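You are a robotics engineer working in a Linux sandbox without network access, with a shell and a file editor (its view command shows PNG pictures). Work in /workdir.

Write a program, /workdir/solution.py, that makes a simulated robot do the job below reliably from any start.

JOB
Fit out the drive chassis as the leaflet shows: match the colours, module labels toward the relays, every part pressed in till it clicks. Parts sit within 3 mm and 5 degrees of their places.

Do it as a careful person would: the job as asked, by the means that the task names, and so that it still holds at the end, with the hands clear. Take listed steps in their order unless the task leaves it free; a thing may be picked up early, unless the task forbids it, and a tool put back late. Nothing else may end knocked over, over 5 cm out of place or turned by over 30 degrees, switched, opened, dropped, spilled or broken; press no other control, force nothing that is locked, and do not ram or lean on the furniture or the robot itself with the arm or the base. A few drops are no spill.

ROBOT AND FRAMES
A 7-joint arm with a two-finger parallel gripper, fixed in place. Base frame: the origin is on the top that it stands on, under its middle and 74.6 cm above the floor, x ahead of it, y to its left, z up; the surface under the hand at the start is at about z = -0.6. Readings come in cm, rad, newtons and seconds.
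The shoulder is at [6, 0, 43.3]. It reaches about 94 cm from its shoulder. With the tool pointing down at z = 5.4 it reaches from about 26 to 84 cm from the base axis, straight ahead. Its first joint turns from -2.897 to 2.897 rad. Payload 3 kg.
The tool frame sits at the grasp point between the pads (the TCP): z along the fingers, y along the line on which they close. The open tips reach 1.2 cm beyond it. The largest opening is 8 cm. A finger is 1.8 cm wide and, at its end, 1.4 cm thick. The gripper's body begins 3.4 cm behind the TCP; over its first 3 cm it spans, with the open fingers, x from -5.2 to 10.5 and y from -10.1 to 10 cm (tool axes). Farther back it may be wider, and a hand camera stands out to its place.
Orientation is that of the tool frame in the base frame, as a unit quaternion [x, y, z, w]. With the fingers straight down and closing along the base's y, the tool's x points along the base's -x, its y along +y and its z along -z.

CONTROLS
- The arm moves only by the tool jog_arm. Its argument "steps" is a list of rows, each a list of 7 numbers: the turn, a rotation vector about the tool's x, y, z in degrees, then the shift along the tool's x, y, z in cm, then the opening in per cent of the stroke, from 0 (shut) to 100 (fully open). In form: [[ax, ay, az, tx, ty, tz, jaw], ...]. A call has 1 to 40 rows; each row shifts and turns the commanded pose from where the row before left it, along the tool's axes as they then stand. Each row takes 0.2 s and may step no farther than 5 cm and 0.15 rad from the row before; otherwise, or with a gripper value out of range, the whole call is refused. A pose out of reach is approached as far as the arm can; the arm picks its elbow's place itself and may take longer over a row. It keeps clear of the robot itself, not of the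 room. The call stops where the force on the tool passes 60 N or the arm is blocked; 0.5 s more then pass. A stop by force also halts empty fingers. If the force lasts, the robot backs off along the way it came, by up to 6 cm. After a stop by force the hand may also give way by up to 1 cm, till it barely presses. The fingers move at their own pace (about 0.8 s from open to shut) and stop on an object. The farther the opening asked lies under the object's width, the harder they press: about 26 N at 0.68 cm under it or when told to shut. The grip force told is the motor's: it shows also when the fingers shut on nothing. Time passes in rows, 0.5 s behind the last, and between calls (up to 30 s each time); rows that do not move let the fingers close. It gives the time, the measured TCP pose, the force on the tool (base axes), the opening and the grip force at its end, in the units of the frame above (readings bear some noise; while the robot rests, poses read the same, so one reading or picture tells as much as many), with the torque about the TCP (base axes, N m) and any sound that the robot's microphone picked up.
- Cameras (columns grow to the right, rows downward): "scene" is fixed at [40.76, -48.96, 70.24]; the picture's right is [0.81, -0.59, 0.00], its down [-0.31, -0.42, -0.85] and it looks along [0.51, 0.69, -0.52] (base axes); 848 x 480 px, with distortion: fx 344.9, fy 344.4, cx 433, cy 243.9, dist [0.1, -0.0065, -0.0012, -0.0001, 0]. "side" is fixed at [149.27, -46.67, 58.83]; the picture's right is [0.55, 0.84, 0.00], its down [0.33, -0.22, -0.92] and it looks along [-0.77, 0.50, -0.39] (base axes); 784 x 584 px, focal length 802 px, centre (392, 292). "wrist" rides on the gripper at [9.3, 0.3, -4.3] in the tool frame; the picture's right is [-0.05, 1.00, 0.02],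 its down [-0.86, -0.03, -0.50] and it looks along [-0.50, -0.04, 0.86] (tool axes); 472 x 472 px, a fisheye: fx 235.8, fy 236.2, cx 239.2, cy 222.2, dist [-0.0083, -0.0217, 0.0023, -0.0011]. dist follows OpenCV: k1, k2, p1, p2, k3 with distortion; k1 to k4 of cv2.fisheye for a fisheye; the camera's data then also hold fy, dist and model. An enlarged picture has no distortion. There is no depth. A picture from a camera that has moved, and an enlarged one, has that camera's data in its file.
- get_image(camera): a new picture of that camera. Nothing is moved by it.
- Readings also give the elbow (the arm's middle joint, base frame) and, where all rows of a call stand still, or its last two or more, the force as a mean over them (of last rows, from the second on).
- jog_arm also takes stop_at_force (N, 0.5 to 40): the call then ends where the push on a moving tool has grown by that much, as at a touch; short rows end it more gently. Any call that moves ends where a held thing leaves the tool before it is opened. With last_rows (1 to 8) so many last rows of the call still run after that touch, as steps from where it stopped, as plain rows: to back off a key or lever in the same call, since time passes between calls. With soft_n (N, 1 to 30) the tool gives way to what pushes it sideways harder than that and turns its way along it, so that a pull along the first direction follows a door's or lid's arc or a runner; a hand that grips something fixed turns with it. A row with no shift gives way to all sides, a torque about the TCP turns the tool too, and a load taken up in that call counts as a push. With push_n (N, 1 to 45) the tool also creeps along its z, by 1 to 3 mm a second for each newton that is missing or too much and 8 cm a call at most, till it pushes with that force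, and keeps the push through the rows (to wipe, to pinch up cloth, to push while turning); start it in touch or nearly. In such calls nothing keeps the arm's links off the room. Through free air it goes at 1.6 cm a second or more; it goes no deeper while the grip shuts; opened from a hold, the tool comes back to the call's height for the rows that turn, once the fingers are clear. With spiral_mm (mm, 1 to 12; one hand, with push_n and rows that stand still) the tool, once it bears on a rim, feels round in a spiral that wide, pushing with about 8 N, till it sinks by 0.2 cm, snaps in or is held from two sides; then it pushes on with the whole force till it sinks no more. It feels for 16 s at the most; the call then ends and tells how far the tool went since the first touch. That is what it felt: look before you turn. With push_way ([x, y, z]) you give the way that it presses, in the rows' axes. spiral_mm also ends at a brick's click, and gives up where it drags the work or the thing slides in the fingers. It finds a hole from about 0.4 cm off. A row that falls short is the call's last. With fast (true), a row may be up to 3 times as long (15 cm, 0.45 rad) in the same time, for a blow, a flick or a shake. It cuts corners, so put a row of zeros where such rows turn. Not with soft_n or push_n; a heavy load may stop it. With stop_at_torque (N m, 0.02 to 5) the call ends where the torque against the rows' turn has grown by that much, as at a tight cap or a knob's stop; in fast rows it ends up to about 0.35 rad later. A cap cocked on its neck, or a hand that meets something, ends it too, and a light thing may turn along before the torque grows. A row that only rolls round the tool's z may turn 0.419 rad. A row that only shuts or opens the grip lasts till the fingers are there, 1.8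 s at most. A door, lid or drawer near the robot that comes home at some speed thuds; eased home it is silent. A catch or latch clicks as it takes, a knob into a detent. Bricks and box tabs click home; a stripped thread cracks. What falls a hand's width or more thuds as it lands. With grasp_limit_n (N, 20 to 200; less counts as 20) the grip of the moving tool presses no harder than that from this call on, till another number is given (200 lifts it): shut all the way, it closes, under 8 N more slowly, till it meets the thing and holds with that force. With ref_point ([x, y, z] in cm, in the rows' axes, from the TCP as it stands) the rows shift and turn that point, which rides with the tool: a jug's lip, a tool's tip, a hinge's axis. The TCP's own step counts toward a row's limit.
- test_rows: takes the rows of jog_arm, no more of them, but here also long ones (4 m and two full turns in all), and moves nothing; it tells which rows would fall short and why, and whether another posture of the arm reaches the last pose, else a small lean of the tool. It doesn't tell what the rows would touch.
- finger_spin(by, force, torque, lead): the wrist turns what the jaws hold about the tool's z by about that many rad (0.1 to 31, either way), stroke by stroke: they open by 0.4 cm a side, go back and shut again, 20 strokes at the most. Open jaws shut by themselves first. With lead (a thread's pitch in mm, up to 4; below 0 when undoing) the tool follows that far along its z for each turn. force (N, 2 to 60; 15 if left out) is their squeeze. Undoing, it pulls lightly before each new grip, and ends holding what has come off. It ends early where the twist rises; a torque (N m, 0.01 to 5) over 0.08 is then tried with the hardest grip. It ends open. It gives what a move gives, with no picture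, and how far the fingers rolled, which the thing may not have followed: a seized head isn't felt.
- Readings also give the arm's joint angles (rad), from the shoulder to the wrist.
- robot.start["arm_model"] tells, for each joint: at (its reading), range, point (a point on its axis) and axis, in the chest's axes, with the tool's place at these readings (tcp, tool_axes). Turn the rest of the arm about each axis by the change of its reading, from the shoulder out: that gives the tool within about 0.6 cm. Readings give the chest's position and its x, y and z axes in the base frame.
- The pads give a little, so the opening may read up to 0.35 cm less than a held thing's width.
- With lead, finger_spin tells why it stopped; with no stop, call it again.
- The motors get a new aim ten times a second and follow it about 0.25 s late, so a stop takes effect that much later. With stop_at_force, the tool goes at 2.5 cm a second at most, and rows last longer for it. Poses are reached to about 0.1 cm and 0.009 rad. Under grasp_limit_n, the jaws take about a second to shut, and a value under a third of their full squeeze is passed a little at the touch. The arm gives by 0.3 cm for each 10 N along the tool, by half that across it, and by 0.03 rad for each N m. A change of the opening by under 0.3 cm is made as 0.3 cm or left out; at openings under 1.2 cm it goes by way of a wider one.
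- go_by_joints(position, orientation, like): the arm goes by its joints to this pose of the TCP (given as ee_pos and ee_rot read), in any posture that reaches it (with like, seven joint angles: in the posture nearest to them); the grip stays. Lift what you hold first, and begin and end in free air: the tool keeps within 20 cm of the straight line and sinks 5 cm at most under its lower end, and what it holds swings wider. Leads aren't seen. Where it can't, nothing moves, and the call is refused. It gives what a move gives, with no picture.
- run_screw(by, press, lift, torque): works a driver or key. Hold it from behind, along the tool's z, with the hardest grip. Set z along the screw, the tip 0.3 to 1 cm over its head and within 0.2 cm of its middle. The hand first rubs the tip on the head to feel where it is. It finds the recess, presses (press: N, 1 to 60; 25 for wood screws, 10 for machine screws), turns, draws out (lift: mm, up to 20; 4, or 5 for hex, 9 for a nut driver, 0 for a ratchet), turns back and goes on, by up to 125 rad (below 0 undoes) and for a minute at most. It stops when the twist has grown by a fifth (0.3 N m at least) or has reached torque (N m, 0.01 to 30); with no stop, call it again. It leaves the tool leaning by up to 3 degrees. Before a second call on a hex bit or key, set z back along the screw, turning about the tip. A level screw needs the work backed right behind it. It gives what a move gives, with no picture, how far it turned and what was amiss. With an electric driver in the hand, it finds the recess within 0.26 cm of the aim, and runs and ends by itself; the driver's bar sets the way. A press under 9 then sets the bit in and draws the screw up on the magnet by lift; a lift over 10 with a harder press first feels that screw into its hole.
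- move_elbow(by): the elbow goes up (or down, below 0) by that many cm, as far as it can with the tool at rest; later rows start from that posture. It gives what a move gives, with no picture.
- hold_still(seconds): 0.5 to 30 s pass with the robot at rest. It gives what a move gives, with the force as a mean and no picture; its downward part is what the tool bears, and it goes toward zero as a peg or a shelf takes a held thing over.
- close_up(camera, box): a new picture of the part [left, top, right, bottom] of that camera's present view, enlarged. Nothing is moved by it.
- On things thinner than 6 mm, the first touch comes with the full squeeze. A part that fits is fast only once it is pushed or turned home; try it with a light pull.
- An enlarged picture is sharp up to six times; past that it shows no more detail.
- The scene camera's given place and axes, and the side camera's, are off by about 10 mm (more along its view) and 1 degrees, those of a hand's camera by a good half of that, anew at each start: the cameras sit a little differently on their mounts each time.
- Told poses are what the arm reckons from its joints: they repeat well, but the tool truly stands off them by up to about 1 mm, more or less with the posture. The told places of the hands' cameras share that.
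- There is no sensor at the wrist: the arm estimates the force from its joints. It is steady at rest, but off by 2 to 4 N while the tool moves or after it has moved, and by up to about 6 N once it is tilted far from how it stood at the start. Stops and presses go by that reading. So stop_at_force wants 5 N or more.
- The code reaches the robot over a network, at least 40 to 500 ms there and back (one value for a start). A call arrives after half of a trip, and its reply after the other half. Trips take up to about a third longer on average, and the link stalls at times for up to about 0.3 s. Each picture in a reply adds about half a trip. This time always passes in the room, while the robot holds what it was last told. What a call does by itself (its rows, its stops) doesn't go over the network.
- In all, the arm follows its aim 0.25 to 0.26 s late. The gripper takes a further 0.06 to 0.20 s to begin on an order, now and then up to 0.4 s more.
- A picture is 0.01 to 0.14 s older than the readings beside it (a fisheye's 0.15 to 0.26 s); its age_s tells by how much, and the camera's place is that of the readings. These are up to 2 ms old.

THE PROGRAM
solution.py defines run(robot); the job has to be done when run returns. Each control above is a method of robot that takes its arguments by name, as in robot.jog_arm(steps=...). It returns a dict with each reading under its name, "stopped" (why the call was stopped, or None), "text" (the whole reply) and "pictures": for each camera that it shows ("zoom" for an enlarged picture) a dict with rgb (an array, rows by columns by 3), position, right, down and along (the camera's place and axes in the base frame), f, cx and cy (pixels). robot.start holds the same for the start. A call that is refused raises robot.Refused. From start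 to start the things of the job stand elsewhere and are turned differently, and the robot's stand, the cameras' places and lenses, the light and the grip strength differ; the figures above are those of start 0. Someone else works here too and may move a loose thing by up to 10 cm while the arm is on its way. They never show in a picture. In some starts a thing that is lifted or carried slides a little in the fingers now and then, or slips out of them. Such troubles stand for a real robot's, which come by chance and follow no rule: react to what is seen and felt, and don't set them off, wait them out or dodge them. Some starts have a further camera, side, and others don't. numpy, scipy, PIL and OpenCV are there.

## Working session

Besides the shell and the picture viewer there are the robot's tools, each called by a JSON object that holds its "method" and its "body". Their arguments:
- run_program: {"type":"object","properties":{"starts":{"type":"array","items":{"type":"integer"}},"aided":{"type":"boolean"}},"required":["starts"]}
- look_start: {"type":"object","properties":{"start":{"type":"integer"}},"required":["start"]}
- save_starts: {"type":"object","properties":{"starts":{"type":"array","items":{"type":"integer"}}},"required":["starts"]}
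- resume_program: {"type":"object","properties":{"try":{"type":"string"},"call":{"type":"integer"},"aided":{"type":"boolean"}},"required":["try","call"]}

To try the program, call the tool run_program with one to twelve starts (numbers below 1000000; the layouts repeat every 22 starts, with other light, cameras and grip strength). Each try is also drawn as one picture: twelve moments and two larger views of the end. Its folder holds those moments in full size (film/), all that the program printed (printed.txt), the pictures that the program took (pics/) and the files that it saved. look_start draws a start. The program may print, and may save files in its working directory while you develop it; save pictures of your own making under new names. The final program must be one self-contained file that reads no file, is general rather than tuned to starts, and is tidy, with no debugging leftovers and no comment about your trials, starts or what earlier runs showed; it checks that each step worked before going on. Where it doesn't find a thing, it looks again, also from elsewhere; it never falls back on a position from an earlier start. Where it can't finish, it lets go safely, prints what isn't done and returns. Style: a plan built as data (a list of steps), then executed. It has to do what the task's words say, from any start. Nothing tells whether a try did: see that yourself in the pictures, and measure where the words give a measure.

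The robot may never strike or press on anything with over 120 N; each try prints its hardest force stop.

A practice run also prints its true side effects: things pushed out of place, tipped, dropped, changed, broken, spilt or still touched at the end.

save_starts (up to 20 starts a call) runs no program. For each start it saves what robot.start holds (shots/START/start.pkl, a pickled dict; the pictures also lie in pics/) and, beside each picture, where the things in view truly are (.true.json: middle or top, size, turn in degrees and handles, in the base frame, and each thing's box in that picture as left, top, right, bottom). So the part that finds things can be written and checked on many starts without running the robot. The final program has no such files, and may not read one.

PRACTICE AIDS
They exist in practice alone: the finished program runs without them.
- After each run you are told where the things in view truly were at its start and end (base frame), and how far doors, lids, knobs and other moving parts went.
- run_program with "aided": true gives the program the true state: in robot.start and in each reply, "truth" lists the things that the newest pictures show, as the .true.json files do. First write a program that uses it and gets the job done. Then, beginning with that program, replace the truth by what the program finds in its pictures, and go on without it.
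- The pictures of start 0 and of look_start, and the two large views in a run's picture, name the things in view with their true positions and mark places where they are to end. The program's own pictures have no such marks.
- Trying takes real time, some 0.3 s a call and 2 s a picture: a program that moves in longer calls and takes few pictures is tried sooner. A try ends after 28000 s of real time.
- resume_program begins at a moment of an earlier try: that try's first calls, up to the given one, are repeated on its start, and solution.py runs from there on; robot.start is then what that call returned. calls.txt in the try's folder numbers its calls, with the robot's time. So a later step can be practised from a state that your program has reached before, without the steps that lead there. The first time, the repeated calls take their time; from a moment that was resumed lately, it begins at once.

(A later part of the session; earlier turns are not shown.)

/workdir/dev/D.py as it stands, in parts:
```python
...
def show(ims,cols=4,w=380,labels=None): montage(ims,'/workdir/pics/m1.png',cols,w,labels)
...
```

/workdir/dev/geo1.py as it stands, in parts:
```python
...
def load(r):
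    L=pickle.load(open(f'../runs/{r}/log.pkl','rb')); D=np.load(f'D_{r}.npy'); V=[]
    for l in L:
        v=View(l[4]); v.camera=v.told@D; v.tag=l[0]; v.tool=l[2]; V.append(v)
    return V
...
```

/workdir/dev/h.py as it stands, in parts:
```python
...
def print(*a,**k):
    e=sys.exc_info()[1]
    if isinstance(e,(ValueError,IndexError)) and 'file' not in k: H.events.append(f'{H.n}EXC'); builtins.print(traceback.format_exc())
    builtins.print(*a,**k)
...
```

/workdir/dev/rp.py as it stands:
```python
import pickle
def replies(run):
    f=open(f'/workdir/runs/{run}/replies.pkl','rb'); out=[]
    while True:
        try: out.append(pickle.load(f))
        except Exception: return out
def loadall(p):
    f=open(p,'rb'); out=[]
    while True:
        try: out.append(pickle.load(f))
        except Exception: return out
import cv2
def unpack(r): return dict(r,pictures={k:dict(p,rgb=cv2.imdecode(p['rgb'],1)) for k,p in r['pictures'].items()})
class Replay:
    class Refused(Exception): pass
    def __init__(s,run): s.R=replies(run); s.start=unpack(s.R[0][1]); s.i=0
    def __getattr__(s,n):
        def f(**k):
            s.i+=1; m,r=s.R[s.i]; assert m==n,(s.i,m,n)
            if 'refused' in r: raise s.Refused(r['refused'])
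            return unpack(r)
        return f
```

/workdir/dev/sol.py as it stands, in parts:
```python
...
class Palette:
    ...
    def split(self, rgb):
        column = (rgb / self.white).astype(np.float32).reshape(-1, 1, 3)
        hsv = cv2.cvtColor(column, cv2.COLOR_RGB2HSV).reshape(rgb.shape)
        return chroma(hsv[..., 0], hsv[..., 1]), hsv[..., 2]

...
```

{"method": "run_program", "body": {"starts": [243,244,245,246,247,248,249,250,251,252,253]}}

```text
start 243: the program ran to its end; ended at 3194 s after 2237 calls; force stops 0; side effects: kit rack module white on the floor; picture: runs/028_start243/film.png
truly, at the start (base frame, cm): drive chassis middle [56.5, 22.2, 1.7], turned 154.0 degrees; white power module middle [43.8, -13.0, 0.7], turned 132.0 degrees; orange drive module middle [70.2, 4.9, 2.4], turned -80.0 degrees; yellow drive module middle [67.0, -11.2, 3.5], turned 101.0 degrees; teal drive module middle [42.8, -3.8, 0.7], turned 142.0 degrees; white terminal plug middle [63.0, 52.1, 0.2], turned -141.0 degrees; orange terminal plug middle [55.4, 54.0, 1.9], turned 99.0 degrees; yellow terminal plug middle [49.8, 46.8, 1.9], turned -77.0 degrees; teal terminal plug middle [65.2, 45.0, 0.2], turned 129.0 degrees; plug-in relay middle [51.1, 41.2, 2.6], turned -77.0 degrees; plug-in relay middle [48.4, 52.4, 2.6], turned -77.0 degrees; plug-in relay middle [37.7, 32.7, 0.5], turned 178.0 degrees; red flat fuse middle [33.2, 55.4, -0.1], turned -48.0 degrees; blue flat fuse middle [42.1, 44.0, 2.0], turned -77.0 degrees; clock battery middle [38.0, 53.1, 3.0], turned -34.0 degrees; chassis module board middle [60.4, -8.4, 0.4], turned 101.0 degrees
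truly, at the end (base frame, cm): drive chassis middle [56.5, 22.2, 1.7], turned 154.0 degrees; white power module middle [98.1, -16.1, -73.3], turned 148.0 degrees; orange drive module middle [57.4, 18.0, 4.1], turned 154.0 degrees; yellow drive module middle [52.6, 20.3, 4.1], turned 154.0 degrees; teal drive module middle [47.8, 22.6, 4.1], turned 154.0 degrees; white terminal plug middle [63.0, 52.1, 0.2], turned -141.0 degrees; orange terminal plug middle [56.8, 16.8, 7.6], turned 154.0 degrees; yellow terminal plug middle [52.0, 19.2, 7.6], turned -26.0 degrees; teal terminal plug middle [47.2, 21.5, 7.6], turned -26.0 degrees; plug-in relay middle [62.6, 24.3, 3.1], turned -26.0 degrees; plug-in relay middle [59.0, 26.1, 3.1], turned -26.0 degrees; plug-in relay middle [66.2, 22.5, 3.1], turned -26.0 degrees; red flat fuse middle [55.8, 27.7, 2.6], turned 154.0 degrees; blue flat fuse middle [53.2, 28.9, 2.6], turned 154.0 degrees; clock battery middle [50.2, 30.3, 2.6], turned -131.0 degrees; chassis module board middle [60.4, -8.4, 0.4], turned 101.0 degrees
white module: the held thing left the tool; the commanded pose is now the measured one
white module: it wasn't found
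white module: it wasn't found
white module: it wasn't found
white module: it wasn't found
white module: it wasn't found
white module: it wasn't found
white module: it wasn't found
white module: it wasn't found
Not done: white module, white plug

start 244: the program ran to its end; ended at 1801 s after 1263 calls; force stops 0; side effects: none; picture: runs/028_start244/film.png
truly, at the start (base frame, cm): drive chassis middle [36.3, 42.3, 1.7], turned 46.0 degrees; white power module middle [56.8, 7.1, 0.7], turned 135.0 degrees; orange drive module middle [63.0, 37.9, 0.7], turned -161.0 degrees; yellow drive module middle [68.6, 18.2, 0.7], turned -53.0 degrees; teal drive module middle [33.9, 18.8, 0.7], turned 23.0 degrees; white terminal plug middle [37.1, 69.8, 0.2], turned -64.0 degrees; orange terminal plug middle [32.0, 70.1, 0.2], turned 38.0 degrees; yellow terminal plug middle [19.4, 62.8, 2.0], turned 39.0 degrees; teal terminal plug middle [28.4, 74.0, 0.2], turned 129.0 degrees; plug-in relay middle [24.0, 66.5, 2.7], turned -140.0 degrees; plug-in relay middle [14.8, 59.0, 2.7], turned 39.0 degrees; plug-in relay middle [13.5, 47.8, 0.5], turned -78.0 degrees; red flat fuse middle [3.1, 61.8, -0.1], turned -50.0 degrees; blue flat fuse middle [25.6, 56.9, 2.0], turned 39.0 degrees; clock battery middle [17.6, 51.3, 3.1], turned -146.0 degrees
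truly, at the end (base frame, cm): drive chassis middle [36.3, 42.3, 1.7], turned 46.0 degrees; white power module middle [27.9, 38.8, 4.2], turned 46.0 degrees; orange drive module middle [31.8, 42.8, 4.2], turned 45.0 degrees; yellow drive module middle [35.7, 46.8, 4.2], turned 46.0 degrees; teal drive module middle [39.6, 50.8, 4.2], turned 46.0 degrees; white terminal plug middle [26.9, 39.8, 7.8], turned 46.0 degrees; orange terminal plug middle [30.8, 43.8, 7.9], turned 46.0 degrees; yellow terminal plug middle [34.8, 47.7, 7.9], turned 46.0 degrees; teal terminal plug middle [38.7, 51.7, 7.8], turned 46.0 degrees; plug-in relay middle [36.4, 35.6, 3.2], turned -135.0 degrees; plug-in relay middle [39.3, 38.6, 3.2], turned 46.0 degrees; plug-in relay middle [33.5, 32.6, 3.2], turned 46.0 degrees; red flat fuse middle [41.9, 41.2, 2.7], turned -135.0 degrees; blue flat fuse middle [44.0, 43.4, 2.8], turned -136.0 degrees; clock battery middle [46.5, 45.8, 2.7], turned -23.0 degrees
All parts are in.

start 245: the program ran to its end; ended at 1833 s after 1228 calls; force stops 1, the hardest at 60 N; side effects: none; picture: runs/028_start245/film.png
truly, at the start (base frame, cm): drive chassis middle [34.3, 43.7, 1.3], turned 133.0 degrees; white power module middle [50.5, 28.0, 3.1], turned 137.0 degrees; orange drive module middle [48.4, 14.0, 3.1], turned 137.0 degrees; yellow drive module middle [55.2, 40.9, 0.4], turned -37.0 degrees; teal drive module middle [42.6, 19.4, 3.1], turned 137.0 degrees; white terminal plug middle [33.9, 61.4, -0.1], turned 42.0 degrees; orange terminal plug middle [29.1, 65.0, -0.1], turned -29.0 degrees; yellow terminal plug middle [16.7, 59.8, 1.6], turned 130.0 degrees; teal terminal plug middle [25.8, 60.6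, 1.6], turned -47.0 degrees; plug-in relay middle [20.6, 55.7, 2.3], turned -47.0 degrees; plug-in relay middle [6.8, 66.5, 0.2], turned 21.0 degrees; plug-in relay middle [13.1, 42.2, 0.2], turned 157.0 degrees; red flat fuse middle [9.5, 43.6, -0.4], turned -71.0 degrees; blue flat fuse middle [-1.6, 57.8, -0.4], turned 55.0 degrees; clock battery middle [8.4, 59.6, 2.7], turned 54.0 degrees
truly, at the end (base frame, cm): drive chassis middle [34.3, 43.7, 1.3], turned 133.0 degrees; white power module middle [37.2, 35.6, 3.7], turned 133.0 degrees; orange drive module middle [33.6, 39.5, 3.7], turned 133.0 degrees; yellow drive module middle [30.0, 43.4, 3.7], turned 132.0 degrees; teal drive module middle [26.4, 47.2, 3.7], turned 132.0 degrees; white terminal plug middle [36.3, 34.7, 7.2], turned 133.0 degrees; orange terminal plug middle [32.7, 38.6, 7.2], turned 133.0 degrees; yellow terminal plug middle [29.1, 42.5, 7.2], turned -47.0 degrees; teal terminal plug middle [25.5, 46.4, 7.2], turned -47.0 degrees; plug-in relay middle [38.0, 46.3, 2.8], turned -47.0 degrees; plug-in relay middle [40.7, 43.4, 2.8], turned -47.0 degrees; plug-in relay middle [43.4, 40.5, 2.8], turned 133.0 degrees; red flat fuse middle [35.6, 49.0, 2.3], turned 132.0 degrees; blue flat fuse middle [33.7, 51.1, 2.3], turned 132.0 degrees; clock battery middle [31.5, 53.4, 2.3], turned 28.0 degrees
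white plug: it doesn't lie where it did
All parts are in.

start 246: the program ran to its end; ended at 2351 s after 1775 calls; force stops 1, the hardest at 76 N; side effects: none; picture: runs/028_start246/film.png
truly, at the start (base frame, cm): drive chassis middle [52.6, 19.7, 1.3], turned 111.0 degrees; white power module middle [45.2, -22.8, 0.3], turned -76.0 degrees; orange drive module middle [58.5, -18.7, 0.3], turned -104.0 degrees; yellow drive module middle [69.7, 3.6, 0.3], turned -123.0 degrees; teal drive module middle [39.5, 5.0, 0.9], turned 120.0 degrees; white terminal plug middle [54.9, 36.4, -0.2], turned -92.0 degrees; orange terminal plug middle [60.6, 49.4, -0.2], turned -122.0 degrees; yellow terminal plug middle [49.0, 32.9, -0.2], turned 4.0 degrees; teal terminal plug middle [58.8, 44.5, -0.2], turned -166.0 degrees; plug-in relay middle [46.9, 40.4, 2.2], turned -79.0 degrees; plug-in relay middle [40.5, 56.7, 0.1], turned -148.0 degrees; plug-in relay middle [38.3, 32.6, 0.1], turned 177.0 degrees; red flat fuse middle [28.7, 51.0, -0.5], turned 30.0 degrees; blue flat fuse middle [31.1, 40.0, -0.5], turned -74.0 degrees; clock battery middle [38.6, 51.2, 2.6], turned 118.0 degrees; chassis module board middle [54.3, -4.3, 0.0], turned 101.0 degrees
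truly, at the end (base frame, cm): drive chassis middle [52.6, 19.7, 1.3], turned 111.0 degrees; white power module middle [52.2, 11.0, 3.7], turned 111.0 degrees; orange drive module middle [50.4, 16.0, 3.7], turned 111.0 degrees; yellow drive module middle [48.4, 21.0, 3.7], turned 111.0 degrees; teal drive module middle [46.6, 26.1, 3.7], turned 111.0 degrees; white terminal plug middle [51.0, 10.5, 7.2], turned 111.0 degrees; orange terminal plug middle [49.2, 15.6, 7.2], turned -69.0 degrees; yellow terminal plug middle [47.2, 20.6, 7.2], turned 111.0 degrees; teal terminal plug middle [45.4, 25.6, 7.2], turned -69.0 degrees; plug-in relay middle [57.1, 20.8, 2.7], turned -69.0 degrees; plug-in relay middle [60.1, 13.3, 2.8], turned 110.0 degrees; plug-in relay middle [58.6, 17.1, 2.7], turned -69.0 degrees; red flat fuse middle [55.9, 24.3, 2.2], turned -69.0 degrees; blue flat fuse middle [54.9, 26.9, 2.2], turned 110.0 degrees; clock battery middle [53.7, 30.0, 2.2], turned -140.0 degrees; chassis module board middle [54.4, -4.3, 0.0], turned 101.0 degrees
yellow module: it doesn't lie where it did
white plug: the held thing left the tool; the commanded pose is now the measured one
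red fuse: stopped in row 11: the held thing left the tool; the commanded pose is now the measured one
battery: it has slid too far in the fingers
battery: it has slid too far in the fingers
All parts are in.

start 247: the program ran to its end; ended at 1666 s after 1146 calls; force stops 0; side effects: none; picture: runs/028_start247/film.png
truly, at the start (base frame, cm): drive chassis middle [57.1, 26.4, 1.7], turned 22.0 degrees; white power module middle [39.1, -12.2, 0.7], turned -21.0 degrees; orange drive module middle [73.7, 8.3, 0.7], turned 106.0 degrees; yellow drive module middle [63.8, -4.1, 3.6], turned 102.0 degrees; teal drive module middle [49.8, -17.3, 0.7], turned -123.0 degrees; white terminal plug middle [60.0, 59.8, 0.2], turned -136.0 degrees; orange terminal plug middle [63.5, 52.2, 0.2], turned 71.0 degrees; yellow terminal plug middle [48.7, 47.4, 1.9], turned -78.0 degrees; teal terminal plug middle [64.7, 48.1, 0.2], turned -104.0 degrees; plug-in relay middle [49.9, 41.5, 2.7], turned -73.0 degrees; plug-in relay middle [47.5, 53.2, 2.7], turned -78.0 degrees; plug-in relay middle [41.7, 39.8, 2.7], turned -78.0 degrees; red flat fuse middle [30.7, 44.8, -0.1], turned 143.0 degrees; blue flat fuse middle [40.7, 44.7, 2.0], turned -78.0 degrees; clock battery middle [39.7, 50.7, 3.0], turned 23.0 degrees; chassis module board middle [56.9, -1.3, 0.4], turned 102.0 degrees
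truly, at the end (base frame, cm): drive chassis middle [57.1, 26.4, 1.7], turned 22.0 degrees; white power module middle [48.1, 26.6, 4.2], turned 22.0 degrees; orange drive module middle [53.2, 28.7, 4.2], turned 22.0 degrees; yellow drive module middle [58.3, 30.8, 4.2], turned 22.0 degrees; teal drive module middle [63.5, 32.9, 4.2], turned 22.0 degrees; white terminal plug middle [47.6, 27.8, 7.8], turned 22.0 degrees; orange terminal plug middle [52.7, 29.9, 7.8], turned 23.0 degrees; yellow terminal plug middle [57.8, 32.0, 7.8], turned 23.0 degrees; teal terminal plug middle [63.0, 34.2, 7.8], turned 22.0 degrees; plug-in relay middle [54.5, 20.2, 3.2], turned 23.0 degrees; plug-in relay middle [50.7, 18.6, 3.2], turned -157.0 degrees; plug-in relay middle [58.4, 21.8, 3.2], turned 23.0 degrees; red flat fuse middle [61.9, 23.2, 2.7], turned -157.0 degrees; blue flat fuse middle [64.7, 24.3, 2.7], turned -157.0 degrees; clock battery middle [67.8, 25.7, 2.7], turned 128.0 degrees; chassis module board middle [56.9, -1.3, 0.4], turned 102.0 degrees
relay K1: the held thing left the tool; the commanded pose is now the measured one
All parts are in.

start 248: the program ran to its end; ended at 1895 s after 1220 calls; force stops 0; side effects: none; picture: runs/028_start248/film.png
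truly, at the start (base frame, cm): drive chassis middle [48.5, 33.2, 2.2], turned 116.0 degrees; white power module middle [57.0, 0.5, 4.0], turned 138.0 degrees; orange drive module middle [67.7, 21.6, 1.2], turned -55.0 degrees; yellow drive module middle [68.3, -2.8, 1.2], turned -105.0 degrees; teal drive module middle [48.5, -5.9, 1.2], turned -128.0 degrees; white terminal plug middle [40.5, 56.1, 2.4], turned 124.0 degrees; orange terminal plug middle [29.4, 63.3, 0.8], turned -163.0 degrees; yellow terminal plug middle [34.2, 52.5, 2.4], turned -60.0 degrees; teal terminal plug middle [50.4, 56.2, 0.8], turned -144.0 degrees; plug-in relay middle [37.1, 47.5, 3.2], turned 115.0 degrees; plug-in relay middle [31.3, 57.5, 3.2], turned -60.0 degrees; plug-in relay middle [23.7, 39.9, 1.0], turned -61.0 degrees; red flat fuse middle [13.0, 58.0, 0.5], turned -46.0 degrees; blue flat fuse middle [17.3, 47.3, 0.5], turned -145.0 degrees; clock battery middle [21.1, 54.1, 3.5], turned -75.0 degrees; chassis module board middle [57.9, 7.6, 0.9], turned 138.0 degrees
truly, at the end (base frame, cm): drive chassis middle [48.5, 33.2, 2.2], turned 116.0 degrees; white power module middle [48.9, 24.4, 4.6], turned 116.0 degrees; orange drive module middle [46.6, 29.3, 4.6], turned 116.0 degrees; yellow drive module middle [44.2, 34.1, 4.6], turned 116.0 degrees; teal drive module middle [41.8, 38.9, 4.6], turned 116.0 degrees; white terminal plug middle [47.8, 23.9, 8.1], turned -64.0 degrees; orange terminal plug middle [45.5, 28.7, 8.1], turned -64.0 degrees; yellow terminal plug middle [43.1, 33.6, 8.1], turned -64.0 degrees; teal terminal plug middle [40.8, 38.4, 8.1], turned -64.0 degrees; plug-in relay middle [52.9, 34.7, 3.6], turned -64.0 degrees; plug-in relay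 middle [56.4, 27.4, 3.6], turned 116.0 degrees; plug-in relay middle [54.6, 31.1, 3.6], turned -64.0 degrees; red flat fuse middle [51.3, 38.0, 3.2], turned -64.0 degrees; blue flat fuse middle [50.0, 40.6, 3.2], turned 116.0 degrees; clock battery middle [48.6, 43.5, 3.2], turned -41.0 degrees
battery: it has moved
battery: it has slid too far in the fingers
All parts are in.

start 249: the program ran to its end; ended at 1727 s after 1171 calls; force stops 0; side effects: none; picture: runs/028_start249/film.png
truly, at the start (base frame, cm): drive chassis middle [46.8, 37.7, 1.7], turned -144.0 degrees; white power module middle [47.0, 14.7, 3.5], turned 127.0 degrees; orange drive module middle [67.6, 26.6, 0.7], turned 104.0 degrees; yellow drive module middle [61.3, 15.5, 3.5], turned 127.0 degrees; teal drive module middle [51.8, 8.3, 3.5], turned 127.0 degrees; white terminal plug middle [41.8, 59.6, 0.2], turned -23.0 degrees; orange terminal plug middle [36.8, 68.9, 0.2], turned 140.0 degrees; yellow terminal plug middle [26.9, 56.6, 1.9], turned -55.0 degrees; teal terminal plug middle [38.6, 63.1, 0.2], turned -26.0 degrees; plug-in relay middle [30.3, 51.9, 2.6], turned -55.0 degrees; plug-in relay middle [18.9, 64.5, 0.5], turned -145.0 degrees; plug-in relay middle [23.6, 47.2, 2.6], turned 131.0 degrees; red flat fuse middle [8.9, 55.0, 0.0], turned 27.0 degrees; blue flat fuse middle [30.3, 44.4, 0.0], turned 32.0 degrees; clock battery middle [14.4, 57.1, 3.0], turned -117.0 degrees; chassis plug board middle [25.8, 55.8, 0.4], turned 125.0 degrees
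truly, at the end (base frame, cm): drive chassis middle [46.8, 37.7, 1.7], turned -144.0 degrees; white power module middle [55.3, 39.6, 4.1], turned -144.0 degrees; orange drive module middle [51.0, 36.5, 4.1], turned -144.0 degrees; yellow drive module middle [46.6, 33.4, 4.1], turned -144.0 degrees; teal drive module middle [42.3, 30.2, 4.1], turned -144.0 degrees; white terminal plug middle [56.0, 38.6, 7.6], turned 36.0 degrees; orange terminal plug middle [51.7, 35.4, 7.6], turned 36.0 degrees; yellow terminal plug middle [47.4, 32.3, 7.6], turned -144.0 degrees; teal terminal plug middle [43.0, 29.2, 7.6], turned 36.0 degrees; plug-in relay middle [47.9, 44.1, 3.1], turned 35.0 degrees; plug-in relay middle [51.1, 46.5, 3.1], turned -144.0 degrees; plug-in relay middle [44.6, 41.8, 3.2], turned -144.0 degrees; red flat fuse middle [41.6, 39.7, 2.7], turned -144.0 degrees; blue flat fuse middle [39.3, 38.0, 2.7], turned -144.0 degrees; clock battery middle [36.6, 36.1, 2.6], turned 155.0 degrees
All parts are in.

start 250: the program ran to its end; ended at 1802 s after 1324 calls; force stops 1, the hardest at 60 N; side effects: none; picture: runs/028_start250/film.png
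truly, at the start (base frame, cm): drive chassis middle [58.7, 5.7, 1.9], turned 176.0 degrees; white power module middle [41.0, -17.9, 3.7], turned 70.0 degrees; orange drive module middle [54.9, -14.3, 3.7], turned 70.0 degrees; yellow drive module middle [67.2, -17.6, 0.9], turned 53.0 degrees; teal drive module middle [34.7, -25.1, 2.7], turned -109.0 degrees; white terminal plug middle [74.3, 18.6, 0.5], turned 83.0 degrees; orange terminal plug middle [78.0, 30.3, 0.5], turned -101.0 degrees; yellow terminal plug middle [63.1, 33.1, 2.1], turned -102.0 degrees; teal terminal plug middle [61.7, 19.9, 0.5], turned 58.0 degrees; plug-in relay middle [62.0, 27.5, 2.9], turned -102.0 degrees; plug-in relay middle [64.3, 38.8, 2.9], turned 73.0 degrees; plug-in relay middle [45.2, 25.4, 0.7], turned -80.0 degrees; red flat fuse middle [45.6, 29.2, 0.2], turned -90.0 degrees; blue flat fuse middle [73.7, 47.8, 0.2], turned 46.0 degrees; clock battery middle [57.5, 42.6, 3.2], turned 124.0 degrees; chassis plug board middle [61.7, 33.4, 0.6], turned 78.0 degrees
truly, at the end (base frame, cm): drive chassis middle [58.7, 5.7, 1.9], turned 176.0 degrees; white power module middle [66.5, 1.7, 4.3], turned 176.0 degrees; orange drive module middle [61.1, 2.0, 4.3], turned 176.0 degrees; yellow drive module middle [55.8, 2.5, 4.3], turned 176.0 degrees; teal drive module middle [50.4, 2.8, 4.3], turned 176.0 degrees; white terminal plug middle [66.4, 0.4, 7.8], turned 176.0 degrees; orange terminal plug middle [61.0, 0.8, 7.8], turned -4.0 degrees; yellow terminal plug middle [55.7, 1.2, 7.8], turned -4.0 degrees; teal terminal plug middle [50.3, 1.5, 7.8], turned 176.0 degrees; plug-in relay middle [59.6, 10.3, 3.4], turned -4.0 degrees; plug-in relay middle [67.7, 9.7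, 3.4], turned 176.0 degrees; plug-in relay middle [63.7, 10.0, 3.4], turned -4.0 degrees; red flat fuse middle [56.0, 10.6, 2.9], turned -4.0 degrees; blue flat fuse middle [53.1, 10.8, 2.9], turned -4.0 degrees; clock battery middle [49.8, 11.0, 2.9], turned -162.0 degrees
orange module: the held thing left the tool; the commanded pose is now the measured one
red fuse: the held thing left the tool; the commanded pose is now the measured one
blue fuse: the held thing left the tool; the commanded pose is now the measured one
All parts are in.

start 251: the program ran to its end; ended at 2041 s after 1365 calls; force stops 0; side effects: none; picture: runs/028_start251/film.png
truly, at the start (base frame, cm): drive chassis middle [37.0, 47.0, 1.6], turned 133.0 degrees; white power module middle [46.6, 25.6, 3.5], turned 127.0 degrees; orange drive module middle [56.3, 32.8, 3.5], turned 127.0 degrees; yellow drive module middle [50.9, 39.7, 2.4], turned -49.0 degrees; teal drive module middle [51.5, 19.1, 3.5], turned 127.0 degrees; white terminal plug middle [28.3, 71.9, 0.2], turned 65.0 degrees; orange terminal plug middle [24.6, 76.4, 0.2], turned 91.0 degrees; yellow terminal plug middle [15.2, 62.0, 1.9], turned -39.0 degrees; teal terminal plug middle [24.3, 64.0, 1.9], turned -39.0 degrees; plug-in relay middle [24.6, 54.4, 0.4], turned 8.0 degrees; plug-in relay middle [10.7, 65.6, 2.6], turned -39.0 degrees; plug-in relay middle [14.6, 51.9, 2.6], turned -39.0 degrees; red flat fuse middle [7.4, 57.7, 1.9], turned 142.0 degrees; blue flat fuse middle [1.9, 52.7, -0.1], turned -26.0 degrees; clock battery middle [4.9, 59.2, 2.9], turned -73.0 degrees; drive chassis leaflet middle [15.5, 26.1, 12.6], turned 140.0 degrees
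truly, at the end (base frame, cm): drive chassis middle [37.0, 47.0, 1.6], turned 133.0 degrees; white power module middle [40.0, 38.7, 4.0], turned 133.0 degrees; orange drive module middle [36.3, 42.7, 4.0], turned 133.0 degrees; yellow drive module middle [32.6, 46.6, 4.0], turned 133.0 degrees; teal drive module middle [28.9, 50.6, 4.0], turned 133.0 degrees; white terminal plug middle [39.1, 37.9, 7.6], turned 133.0 degrees; orange terminal plug middle [35.4, 41.8, 7.6], turned -47.0 degrees; yellow terminal plug middle [31.7, 45.8, 7.6], turned -47.0 degrees; teal terminal plug middle [28.0, 49.8, 7.6], turned 132.0 degrees; plug-in relay middle [43.6, 46.8, 3.1], turned 133.0 degrees; plug-in relay middle [46.3, 43.8, 3.1], turned -47.0 degrees; plug-in relay middle [40.8, 49.7, 3.1], turned -47.0 degrees; red flat fuse middle [38.3, 52.4, 2.6], turned 133.0 degrees; blue flat fuse middle [36.3, 54.5, 2.6], turned 133.0 degrees; clock battery middle [34.1, 57.0, 2.6], turned -156.0 degrees
battery: it has moved
battery: it has moved
battery: it has moved
battery: it has moved
battery: it didn't come down where it should
battery: it has moved
battery: it has slid too far in the fingers
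All parts are in.

start 252: the program ran to its end; ended at 1718 s after 1379 calls; force stops 1, the hardest at 60 N; side effects: none; picture: runs/028_start252/film.png
truly, at the start (base frame, cm): drive chassis middle [56.8, 9.5, 2.1], turned 95.0 degrees; white power module middle [46.9, -32.0, 1.1], turned 74.0 degrees; orange drive module middle [69.0, -10.7, 1.1], turned -75.0 degrees; yellow drive module middle [59.3, -19.6, 4.0], turned 94.0 degrees; teal drive module middle [36.3, -22.3, 1.1], turned 10.0 degrees; white terminal plug middle [67.5, 33.7, 0.6], turned 78.0 degrees; orange terminal plug middle [59.4, 46.6, 0.6], turned 47.0 degrees; yellow terminal plug middle [51.8, 46.3, 0.6], turned -87.0 degrees; teal terminal plug middle [66.2, 37.6, 0.6], turned 72.0 degrees; plug-in relay middle [51.9, 28.0, 3.1], turned -86.0 degrees; plug-in relay middle [51.0, 39.9, 3.1], turned -86.0 degrees; plug-in relay middle [36.1, 44.7, 0.9], turned 36.0 degrees; red flat fuse middle [42.8, 48.5, 0.3], turned -17.0 degrees; blue flat fuse middle [42.3, 37.5, 3.0], turned 94.0 degrees; clock battery middle [44.5, 40.6, 3.5], turned -7.0 degrees; drive chassis leaflet middle [24.2, 14.7, 13.1], turned 96.0 degrees
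truly, at the end (base frame, cm): drive chassis middle [56.6, 9.6, 2.1], turned 96.0 degrees; white power module middle [53.9, 0.9, 4.6], turned 95.0 degrees; orange drive module middle [53.3, 6.5, 4.6], turned 96.0 degrees; yellow drive module middle [52.8, 12.1, 4.6], turned 96.0 degrees; teal drive module middle [52.2, 17.6, 4.6], turned 95.0 degrees; white terminal plug middle [52.6, 0.8, 8.3], turned -84.0 degrees; orange terminal plug middle [52.1, 6.4, 8.3], turned -85.0 degrees; yellow terminal plug middle [51.5, 11.9, 8.3], turned -85.0 degrees; teal terminal plug middle [51.0, 17.5, 8.3], turned -84.0 degrees; plug-in relay middle [61.5, 9.5, 3.7], turned -84.0 degrees; plug-in relay middle [61.8, 5.3, 3.6], turned 96.0 degrees; plug-in relay middle [62.2, 1.2, 3.7], turned 96.0 degrees; red flat fuse middle [61.1, 13.3, 3.2], turned 96.0 degrees; blue flat fuse middle [60.8, 16.2, 3.1], turned 96.0 degrees; clock battery middle [60.5, 19.6, 3.1], turned -1.0 degrees; chassis module board middle [52.8, -15.8, 0.8], turned 94.0 degrees
battery: it has slid too far in the fingers
All parts are in.

start 253: the program ran to its end; ended at 1722 s after 1266 calls; force stops 0; side effects: none; picture: runs/028_start253/film.png
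truly, at the start (base frame, cm): drive chassis middle [46.9, 36.7, 1.5], turned 111.0 degrees; white power module middle [58.6, 3.0, 3.3], turned 133.0 degrees; orange drive module middle [67.2, 26.2, 2.2], turned 17.0 degrees; yellow drive module middle [67.3, 11.2, 3.3], turned 133.0 degrees; teal drive module middle [52.0, -5.7, 0.5], turned 62.0 degrees; white terminal plug middle [35.0, 70.8, 0.0], turned -128.0 degrees; orange terminal plug middle [46.4, 61.3, 0.0], turned -88.0 degrees; yellow terminal plug middle [36.3, 48.0, 0.0], turned -71.0 degrees; teal terminal plug middle [42.9, 65.6, 0.0], turned 103.0 degrees; plug-in relay middle [19.3, 65.2, 0.3], turned -155.0 degrees; plug-in relay middle [25.3, 61.8, 2.4], turned -54.0 degrees; plug-in relay middle [12.2, 60.0, 0.3], turned 32.0 degrees; red flat fuse middle [13.5, 48.1, -0.3], turned 109.0 degrees; blue flat fuse middle [22.8, 39.5, -0.3], turned 138.0 degrees; clock battery middle [17.0, 59.7, 2.8], turned -107.0 degrees; chassis module board middle [60.1, 10.0, 0.2], turned 133.0 degrees
truly, at the end (base frame, cm): drive chassis middle [46.9, 36.7, 1.5], turned 111.0 degrees; white power module middle [46.5, 27.9, 3.9], turned 111.0 degrees; orange drive module middle [44.6, 32.9, 3.9], turned 111.0 degrees; yellow drive module middle [42.7, 38.0, 3.9], turned 111.0 degrees; teal drive module middle [40.8, 43.0, 3.9], turned 111.0 degrees; white terminal plug middle [45.3, 27.4, 7.4], turned 110.0 degrees; orange terminal plug middle [43.5, 32.5, 7.4], turned -70.0 degrees; yellow terminal plug middle [41.6, 37.5, 7.4], turned -70.0 degrees; teal terminal plug middle [39.6, 42.6, 7.4], turned -70.0 degrees; plug-in relay middle [51.5, 37.8, 3.0], turned -70.0 degrees; plug-in relay middle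 [54.3, 30.2, 2.9], turned 111.0 degrees; plug-in relay middle [52.9, 34.0, 2.9], turned 111.0 degrees; red flat fuse middle [50.2, 41.2, 2.4], turned 111.0 degrees; blue flat fuse middle [49.1, 43.9, 2.4], turned 110.0 degrees; clock battery middle [48.0, 47.0, 2.4], turned -110.0 degrees
red fuse: the held thing left the tool; the commanded pose is now the measured one
All parts are in.
```

```bash
cd /workdir/runs/028_start243 && ls . | head; ls pics | wc -l; ls pics | sed -n '1,6p'; head -3 calls.txt | cut -c1-250; grep -n -i "left the tool" calls.txt | cut -c1-300
```

```text
calls.txt
film
film.png
pics
printed.txt
solution.py
1514
000_scene.json
000_scene.png
000_side.json
000_side.png
000_wrist.json
000_wrist.png
1 1.7 s jog_arm
2 3.9 s go_by_joints
3 5.1 s hold_still
```

View /workdir/runs/028_start243/film.png

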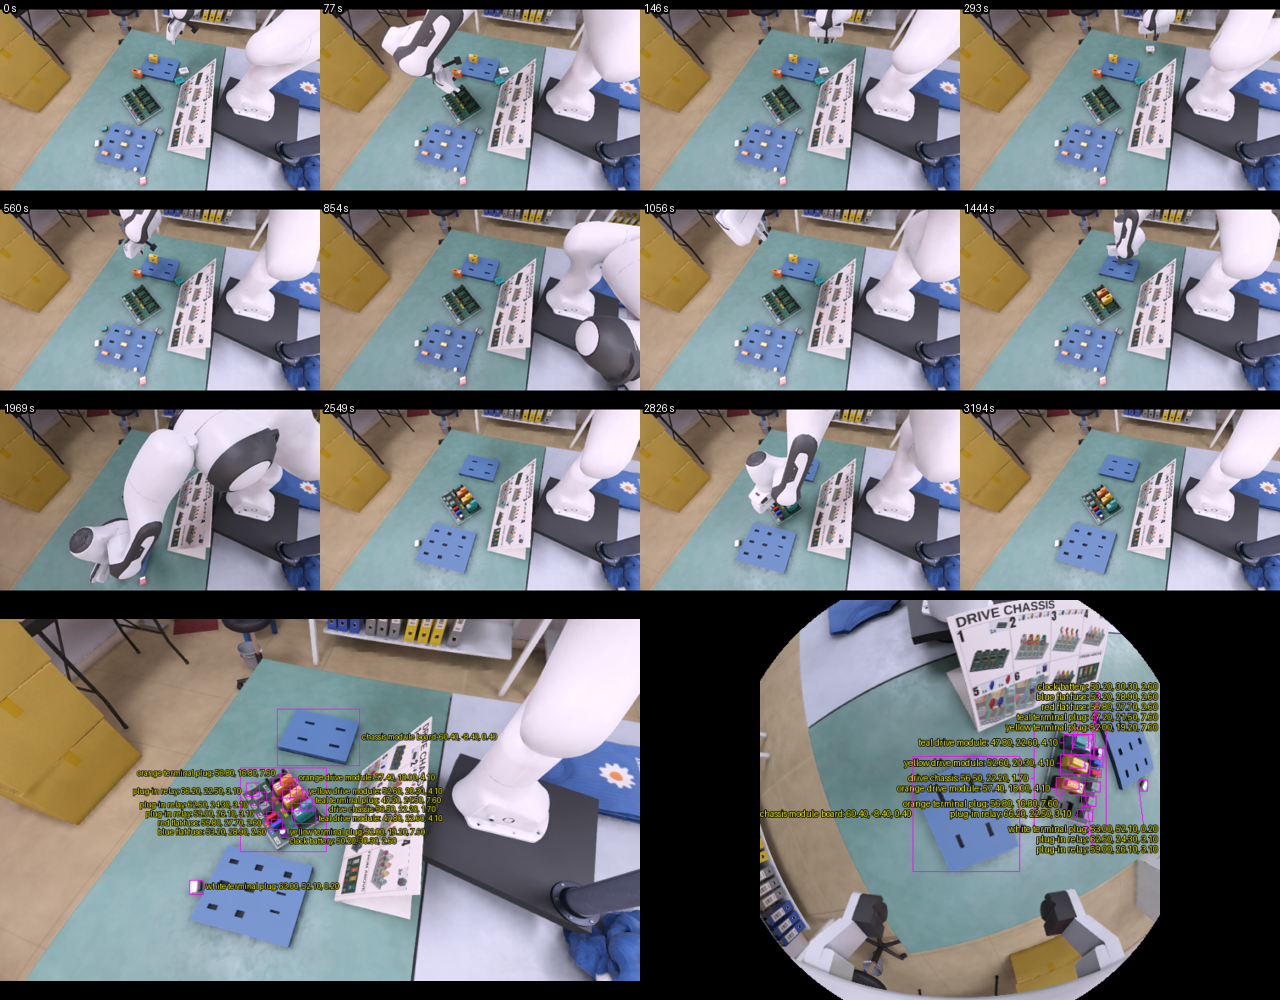

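```bash
cd /workdir/runs/028_start243 && awk '$2>285 && $2<375' calls.txt | awk '{printf "%s:%s:%s ", $1,$2,substr($4,1,3)}'; echo; python3 - <<'EOF'
import json,glob,numpy as np
np.set_printoptions(precision=1,suppress=True)
fs=sorted(glob.glob('pics/*.json'),key=lambda f:int(f[5:].split('_')[0]))
print(json.load(open(fs[80])).keys())
for f in fs[68:92]:
    j=json.load(open(f)); print(f,np.array(j['position']),np.array(j['along']))
EOF
```

```text
189:287.6:jog 190:288.8:jog 191:290.5:jog 192:292.7:jog 193:295.3:jog 194:296.5:go_ 195:299.0:go_ 196:301.4:go_ 197:303.8:go_ 198:304.9:go_ 199:306.1:hol 200:306.4:clo 201:310.3:jog 202:310.6:clo 203:312.0:jog 204:314.5:jog 205:316.4:jog 206:318.3:jog 207:319.7:jog 208:320.9:go_ 209:322.7:go_ 210:324.3:go_ 211:325.5:hol 212:326.5:jog 213:328.4:jog 214:329.8:jog 215:331.2:go_ 216:332.4:hol 217:332.7:clo 218:334.2:go_ 219:335.4:hol 220:335.7:clo 221:339.1:go_ 222:341.7:go_ 223:342.9:hol 224:343.2:get 225:343.6:clo 226:344.0:clo 227:346.0:go_ 228:347.2:hol 229:347.5:get 230:347.9:clo 231:348.2:clo 232:350.4:go_ 233:351.7:hol 234:351.9:get 235:352.3:clo 236:352.7:clo 237:354.7:go_ 238:356.0:hol 239:356.4:get 240:356.8:clo 241:357.2:clo 242:359.6:go_ 243:362.0:go_ 244:364.4:go_ 245:365.6:hol 246:365.9:get 247:366.2:clo 248:366.7:clo 249:368.6:go_ 250:369.8:hol 251:370.1:get 252:370.5:clo 253:370.9:clo 254:373.0:go_ 255:374.3:hol 256:374.6:get 
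dict_keys(['position', 'right', 'down', 'along', 'f', 'cx', 'cy', 'age_s'])
pics/217_zoom.json [ 43.8 -28.    7.6] [ 0.3 -0.5 -0.8]
pics/232_zoom.json [ 53.6 -44.6  10.6] [-0.4  0.8 -0.5]
pics/235_zoom.json [ 53.7 -44.8   3.5] [-0.4  0.8 -0.5]
pics/251_zoom.json [ 46.8 -35.8  20.9] [-0.   0.5 -0.9]
pics/254_zoom.json [ 41.  -45.7  17.3] [-0.   0.5 -0.9]
pics/258_wrist.json [51.4 -8.1 52.5] [ 0.1 -0.  -1. ]
pics/259_zoom.json [51.4 -8.1 52.6] [ 0.1 -0.  -1. ]
pics/260_zoom.json [51.4 -8.1 52.6] [ 0.1 -0.  -1. ]
pics/264_wrist.json [48.8 17.2 52.5] [ 0.1  0.  -1. ]
pics/265_zoom.json [48.8 17.2 52.5] [ 0.1  0.  -1. ]
pics/266_zoom.json [48.8 17.2 52.5] [ 0.1  0.  -1. ]
pics/269_wrist.json [33.1 37.2 52.5] [ 0.1  0.1 -1. ]
pics/270_zoom.json [33.1 37.2 52.5] [ 0.1  0.1 -1. ]
pics/271_zoom.json [33.1 37.2 52.5] [ 0.1  0.1 -1. ]
pics/274_wrist.json [ 9.2 46.  52.5] [ 0.   0.1 -1. ]
pics/275_zoom.json [ 9.2 46.  52.5] [ 0.   0.1 -1. ]
pics/276_zoom.json [ 9.2 46.  52.5] [ 0.   0.1 -1. ]
pics/282_wrist.json [21.9 55.6 52.5] [ 0.   0.1 -1. ]
pics/283_zoom.json [21.9 55.6 52.5] [ 0.   0.1 -1. ]
pics/284_zoom.json [21.9 55.6 52.5] [ 0.   0.1 -1. ]
pics/287_wrist.json [47.6 40.2 52.4] [ 0.   0.1 -1. ]
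pics/288_zoom.json [47.6 40.2 52.4] [ 0.   0.1 -1. ]
pics/289_zoom.json [47.6 40.2 52.4] [ 0.   0.1 -1. ]
pics/292_wrist.json [62.1 14.  52.4] [ 0.1  0.  -1. ]
```

```bash
cd /workdir/dev && export OMP_NUM_THREADS=1 OPENBLAS_NUM_THREADS=1 && python3 - <<'EOF'
from D import *
ims=[cv2.imread(f'/workdir/runs/028_start243/pics/{n}.png')[...,::-1] for n in ('217_zoom','232_zoom','235_zoom','251_zoom','254_zoom','258_wrist')]
show(ims,3,380)
EOF
cat a19.py
```

```text
# slips: where the hand was, where the part was found again
import re,sys,glob,numpy as np
np.set_printoptions(precision=0,suppress=True,linewidth=200)
for r in sorted(sum((glob.glob(f'/workdir/runs/{p}_start*') for p in sys.argv[1:]),[])):
    L=open(r+'/log.txt').read().split('\n'); plan=''; prev=None
    T={int(l.split()[0]):float(l.split()[1]) for l in open(r+'/calls.txt') if l[0].isdigit()}
    takes=0; slips=0
    for i,l in enumerate(L):
        if ' PLAN ' in l and 'NONE' not in l: plan=l.split('PLAN ')[1]; takes+=1; t0=None
        m=re.match(r'\[(\d+)\] +\. (\w+) .*?\[(.*?)\]',l)
        if not m: continue
        n=int(m[1]); p=np.array(m[3].split(),float)
        if re.search(r'jog \d+ 8 \[',l): t0=T.get(n+1); path=0
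        if prev is not None and plan and t0: path+=np.linalg.norm(p-prev[1])
        if 'left the tool' in l:
            slips+=1; name=re.match(r'(.*?) [xyz][+-]',plan)[1]
            f=next((re.search(r'\] [\d.]+ \[(.*?)\] up',k) for k in L[i:] if 'INSPECT '+name in k and 'None' not in k),None)
            e=np.array(f[1].split(),float) if f else p*np.nan
            a,b=prev[1][:2],p[:2]; u=np.clip((e[:2]-a)@(b-a)/((b-a)@(b-a)+1e-6),0,1)
            print(r[-12:].replace('_start',':'),n,name.split()[-1][:4],re.search(r'[xyz][+-]\d+/[+-]\d+',plan)[0],m[2],'t%.0f+%.1f'%(T[prev[0]]-t0,T[n]-T[prev[0]]),'z%.0f'%p[2],'len%.0f'%np.linalg.norm(b-a),'off%.0f'%np.linalg.norm(a+u*(b-a)-e[:2]),'r%.0f'%np.hypot(e[0]-6,e[1]))
        prev=n,p
```

View /workdir/pics/m1.png

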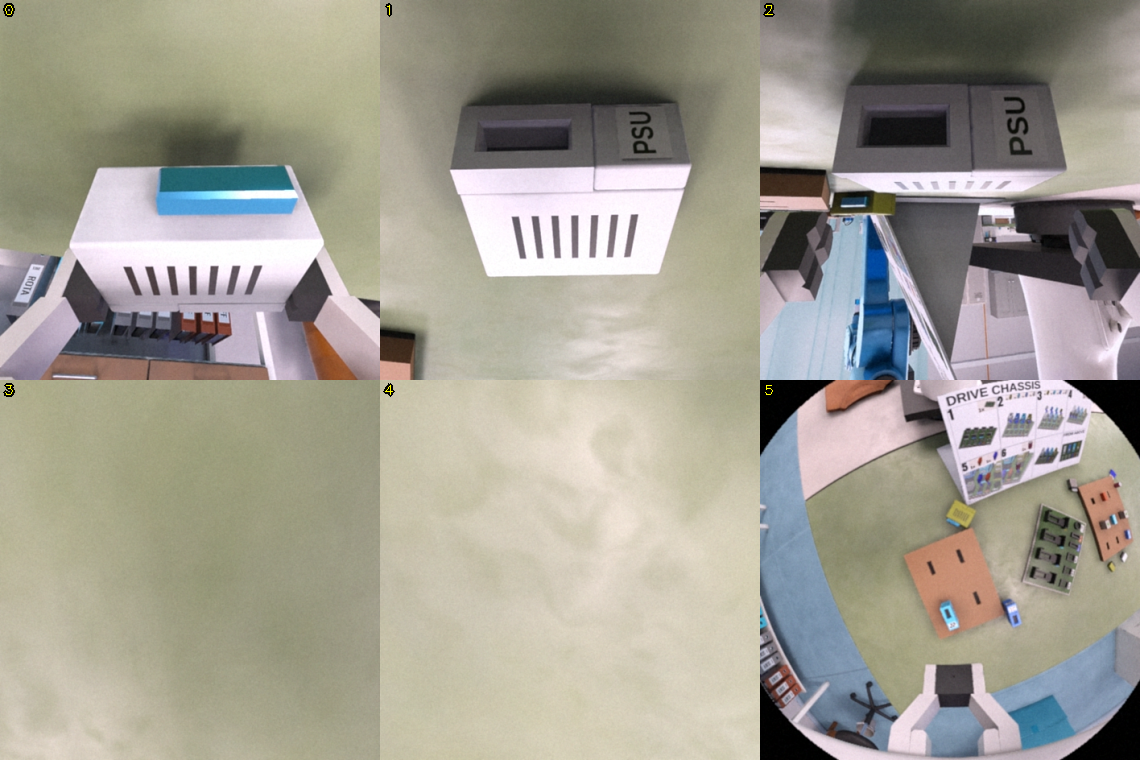

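```bash
cd /workdir/dev && ls ../runs | cut -c1-3 | uniq -c | tr '\n' ' '; python3 a19.py 016 017 018 020 022 023 024 025 026 > /tmp/slips.txt; wc -l /tmp/slips.txt; grep modu /tmp/slips.txt; echo; grep -v modu /tmp/slips.txt | awk '{o=$(NF-1); sub("off","",o); if (o=="nan" || o+0>9) print}'
```

```text
      1 002       1 004       1 005       1 006       2 007       2 008       2 009      12 010       2 011       1 012       1 013       3 014       4 015      12 016      12 017      12 018       1 019      12 020       1 021       6 022      12 023      12 024      12 025      12 026       6 027      11 028 142 /tmp/slips.txt
016:137 366 modu y-30/+60 go_ t11+1.5 z15 len0 off0 r56
016:142 458 modu y-29/+60 go_ t8+3.0 z20 len18 offnan rnan
016:153 281 modu y+5/-7 go_ t7+1.3 z12 len0 off10 r45
017:149 197 modu y-29/+60 go_ t8+1.4 z15 len1 offnan rnan
017:149 984 modu x+0/+0 jog t1+1.9 z11 len0 off1 r56
017:150 243 modu y-30/+60 jog t2+2.2 z11 len0 off2 r56
017:150 335 modu y+0/+0 jog t2+0.5 z4 len0 off0 r57
017:152 228 modu x+0/+0 jog t2+1.3 z10 len0 off1 r49
018:143 208 modu x+0/+0 jog t2+1.4 z10 len0 off1 r53
018:143 344 modu y+45/-45 go_ t4+1.6 z17 len0 off10 r36
018:149 258 modu x+0/+0 go_ t4+2.3 z13 len18 off0 r56
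018:149 424 modu x+0/+0 go_ t4+1.9 z15 len7 off0 r55
018:160 235 modu y+44/-45 go_ t8+1.8 z18 len3 off4 r56
020:167 399 modu y-37/+52 jog t2+0.5 z6 len0 off0 r56
020:167 435 modu y+45/-45 jog t15+1.2 z12 len0 off4 r53
020:167 554 modu y-30/+60 jog t2+1.6 z11 len0 off1 r56
020:167 585 modu y+52/-37 jog t2+1.6 z10 len0 off0 r56
020:169 202 modu x+17/+0 go_ t4+2.5 z16 len41 off2 r60
020:174 319 modu y+30/-60 jog t11+3.1 z11 len0 off6 r56
022:181 283 modu x+0/+0 go_ t4+1.9 z13 len8 off9 r63
023:182 204 modu x+0/+0 go_ t4+1.8 z13 len16 off1 r50
023:186 198 modu y-30/+60 jog t2+1.6 z10 len0 off1 r51
023:188 585 modu y+7/+7 go_ t4+2.3 z12 len11 off0 r46
023:189 287 modu x+0/+0 go_ t4+1.6 z13 len17 off2 r48
023:189 346 modu x+0/+0 jog t2+1.6 z11 len0 off4 r56
023:189 495 modu y-30/+60 jog t2+2.0 z10 len0 off2 r58
023:202 296 modu y-29/+60 go_ t8+2.0 z15 len3 off13 r52
023:202 537 modu x+0/+0 go_ t4+1.8 z14 len15 off3 r57
023:202 575 modu x+37/-52 jog t14+3.4 z9 len0 off7 r63
024:192 268 modu y+37/-52 go_ t9+2.0 z17 len8 off7 r54
024:196 270 modu y+37/-52 go_ t8+1.4 z14 len1 off10 r73
024:196 479 modu x+0/+0 go_ t4+2.4 z16 len41 off6 r58
024:198 456 modu y-30/+60 go_ t11+1.5 z14 len1 offnan rnan
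024:198 951 modu x+0/+0 jog t2+1.7 z11 len0 off6 r48
024:198 1023 modu x+45/-45 go_ t4+1.5 z15 len0 off6 r47
024:213 399 modu x+0/+0 jog t2+2.0 z15 len0 off0 r55
025:193 433 modu x+0/+0 go_ t6+2.2 z13 len12 off0 r54
025:199 498 modu x+0/+0 go_ t3+1.4 z14 len0 off12 r62
025:203 210 modu y+15/+15 go_ t10+1.2 z10 len0 off1 r60
026:216 266 modu x+0/+0 go_ t4+1.6 z12 len14 off10 r67
026:216 366 modu x+0/+0 go_ t3+1.4 z13 len0 off4 r58
026:216 513 modu y-30/+60 go_ t4+2.0 z12 len1 off4 r59
026:216 660 modu x+0/+0 go_ t3+1.8 z13 len13 off4 r56
026:216 819 modu x+0/+0 go_ t5+2.2 z15 len13 off1 r46

016:137 538 plug y-30/+60 go_ t4+1.5 z16 len0 off10 r68
016:142 1822 plug x-30/+60 go_ t7+2.5 z17 len1 off11 r55
016:142 6026 K2 x+0/+0 go_ t242+3.0 z15 len6 offnan rnan
017:145 1118 fuse y+48/-37 go_ t6+2.1 z14 len18 offnan rnan
017:150 1128 fuse y-25/+60 go_ t4+1.4 z12 len1 off10 r50
017:150 1243 fuse x+0/+0 jog t14+2.0 z12 len0 off11 r54
018:149 1287 fuse y-37/+56 go_ t10+2.2 z18 len1 off10 r66
018:160 1094 fuse y+52/-30 go_ t10+1.5 z13 len0 off13 r76
020:171 542 plug y+0/+0 go_ t5+2.2 z12 len18 off18 r70
020:173 1090 K3 y-30/+60 go_ t12+1.2 z14 len1 off16 r39
020:173 1183 K3 x+46/-45 go_ t38+10.2 z25 len4 offnan rnan
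020:175 518 plug z+29/+30 go_ t5+3.0 z14 len32 off13 r89
022:176 1832 fuse y+47/-37 go_ t6+2.4 z18 len14 off31 r94
022:180 1924 plug y+0/+0 go_ t4+2.3 z12 len53 off14 r45
023:185 517 plug y-7/-7 go_ t6+2.8 z12 len29 off10 r54
024:206 873 K2 x+0/+0 jog t0+2.5 z5 len0 off23 r55
```

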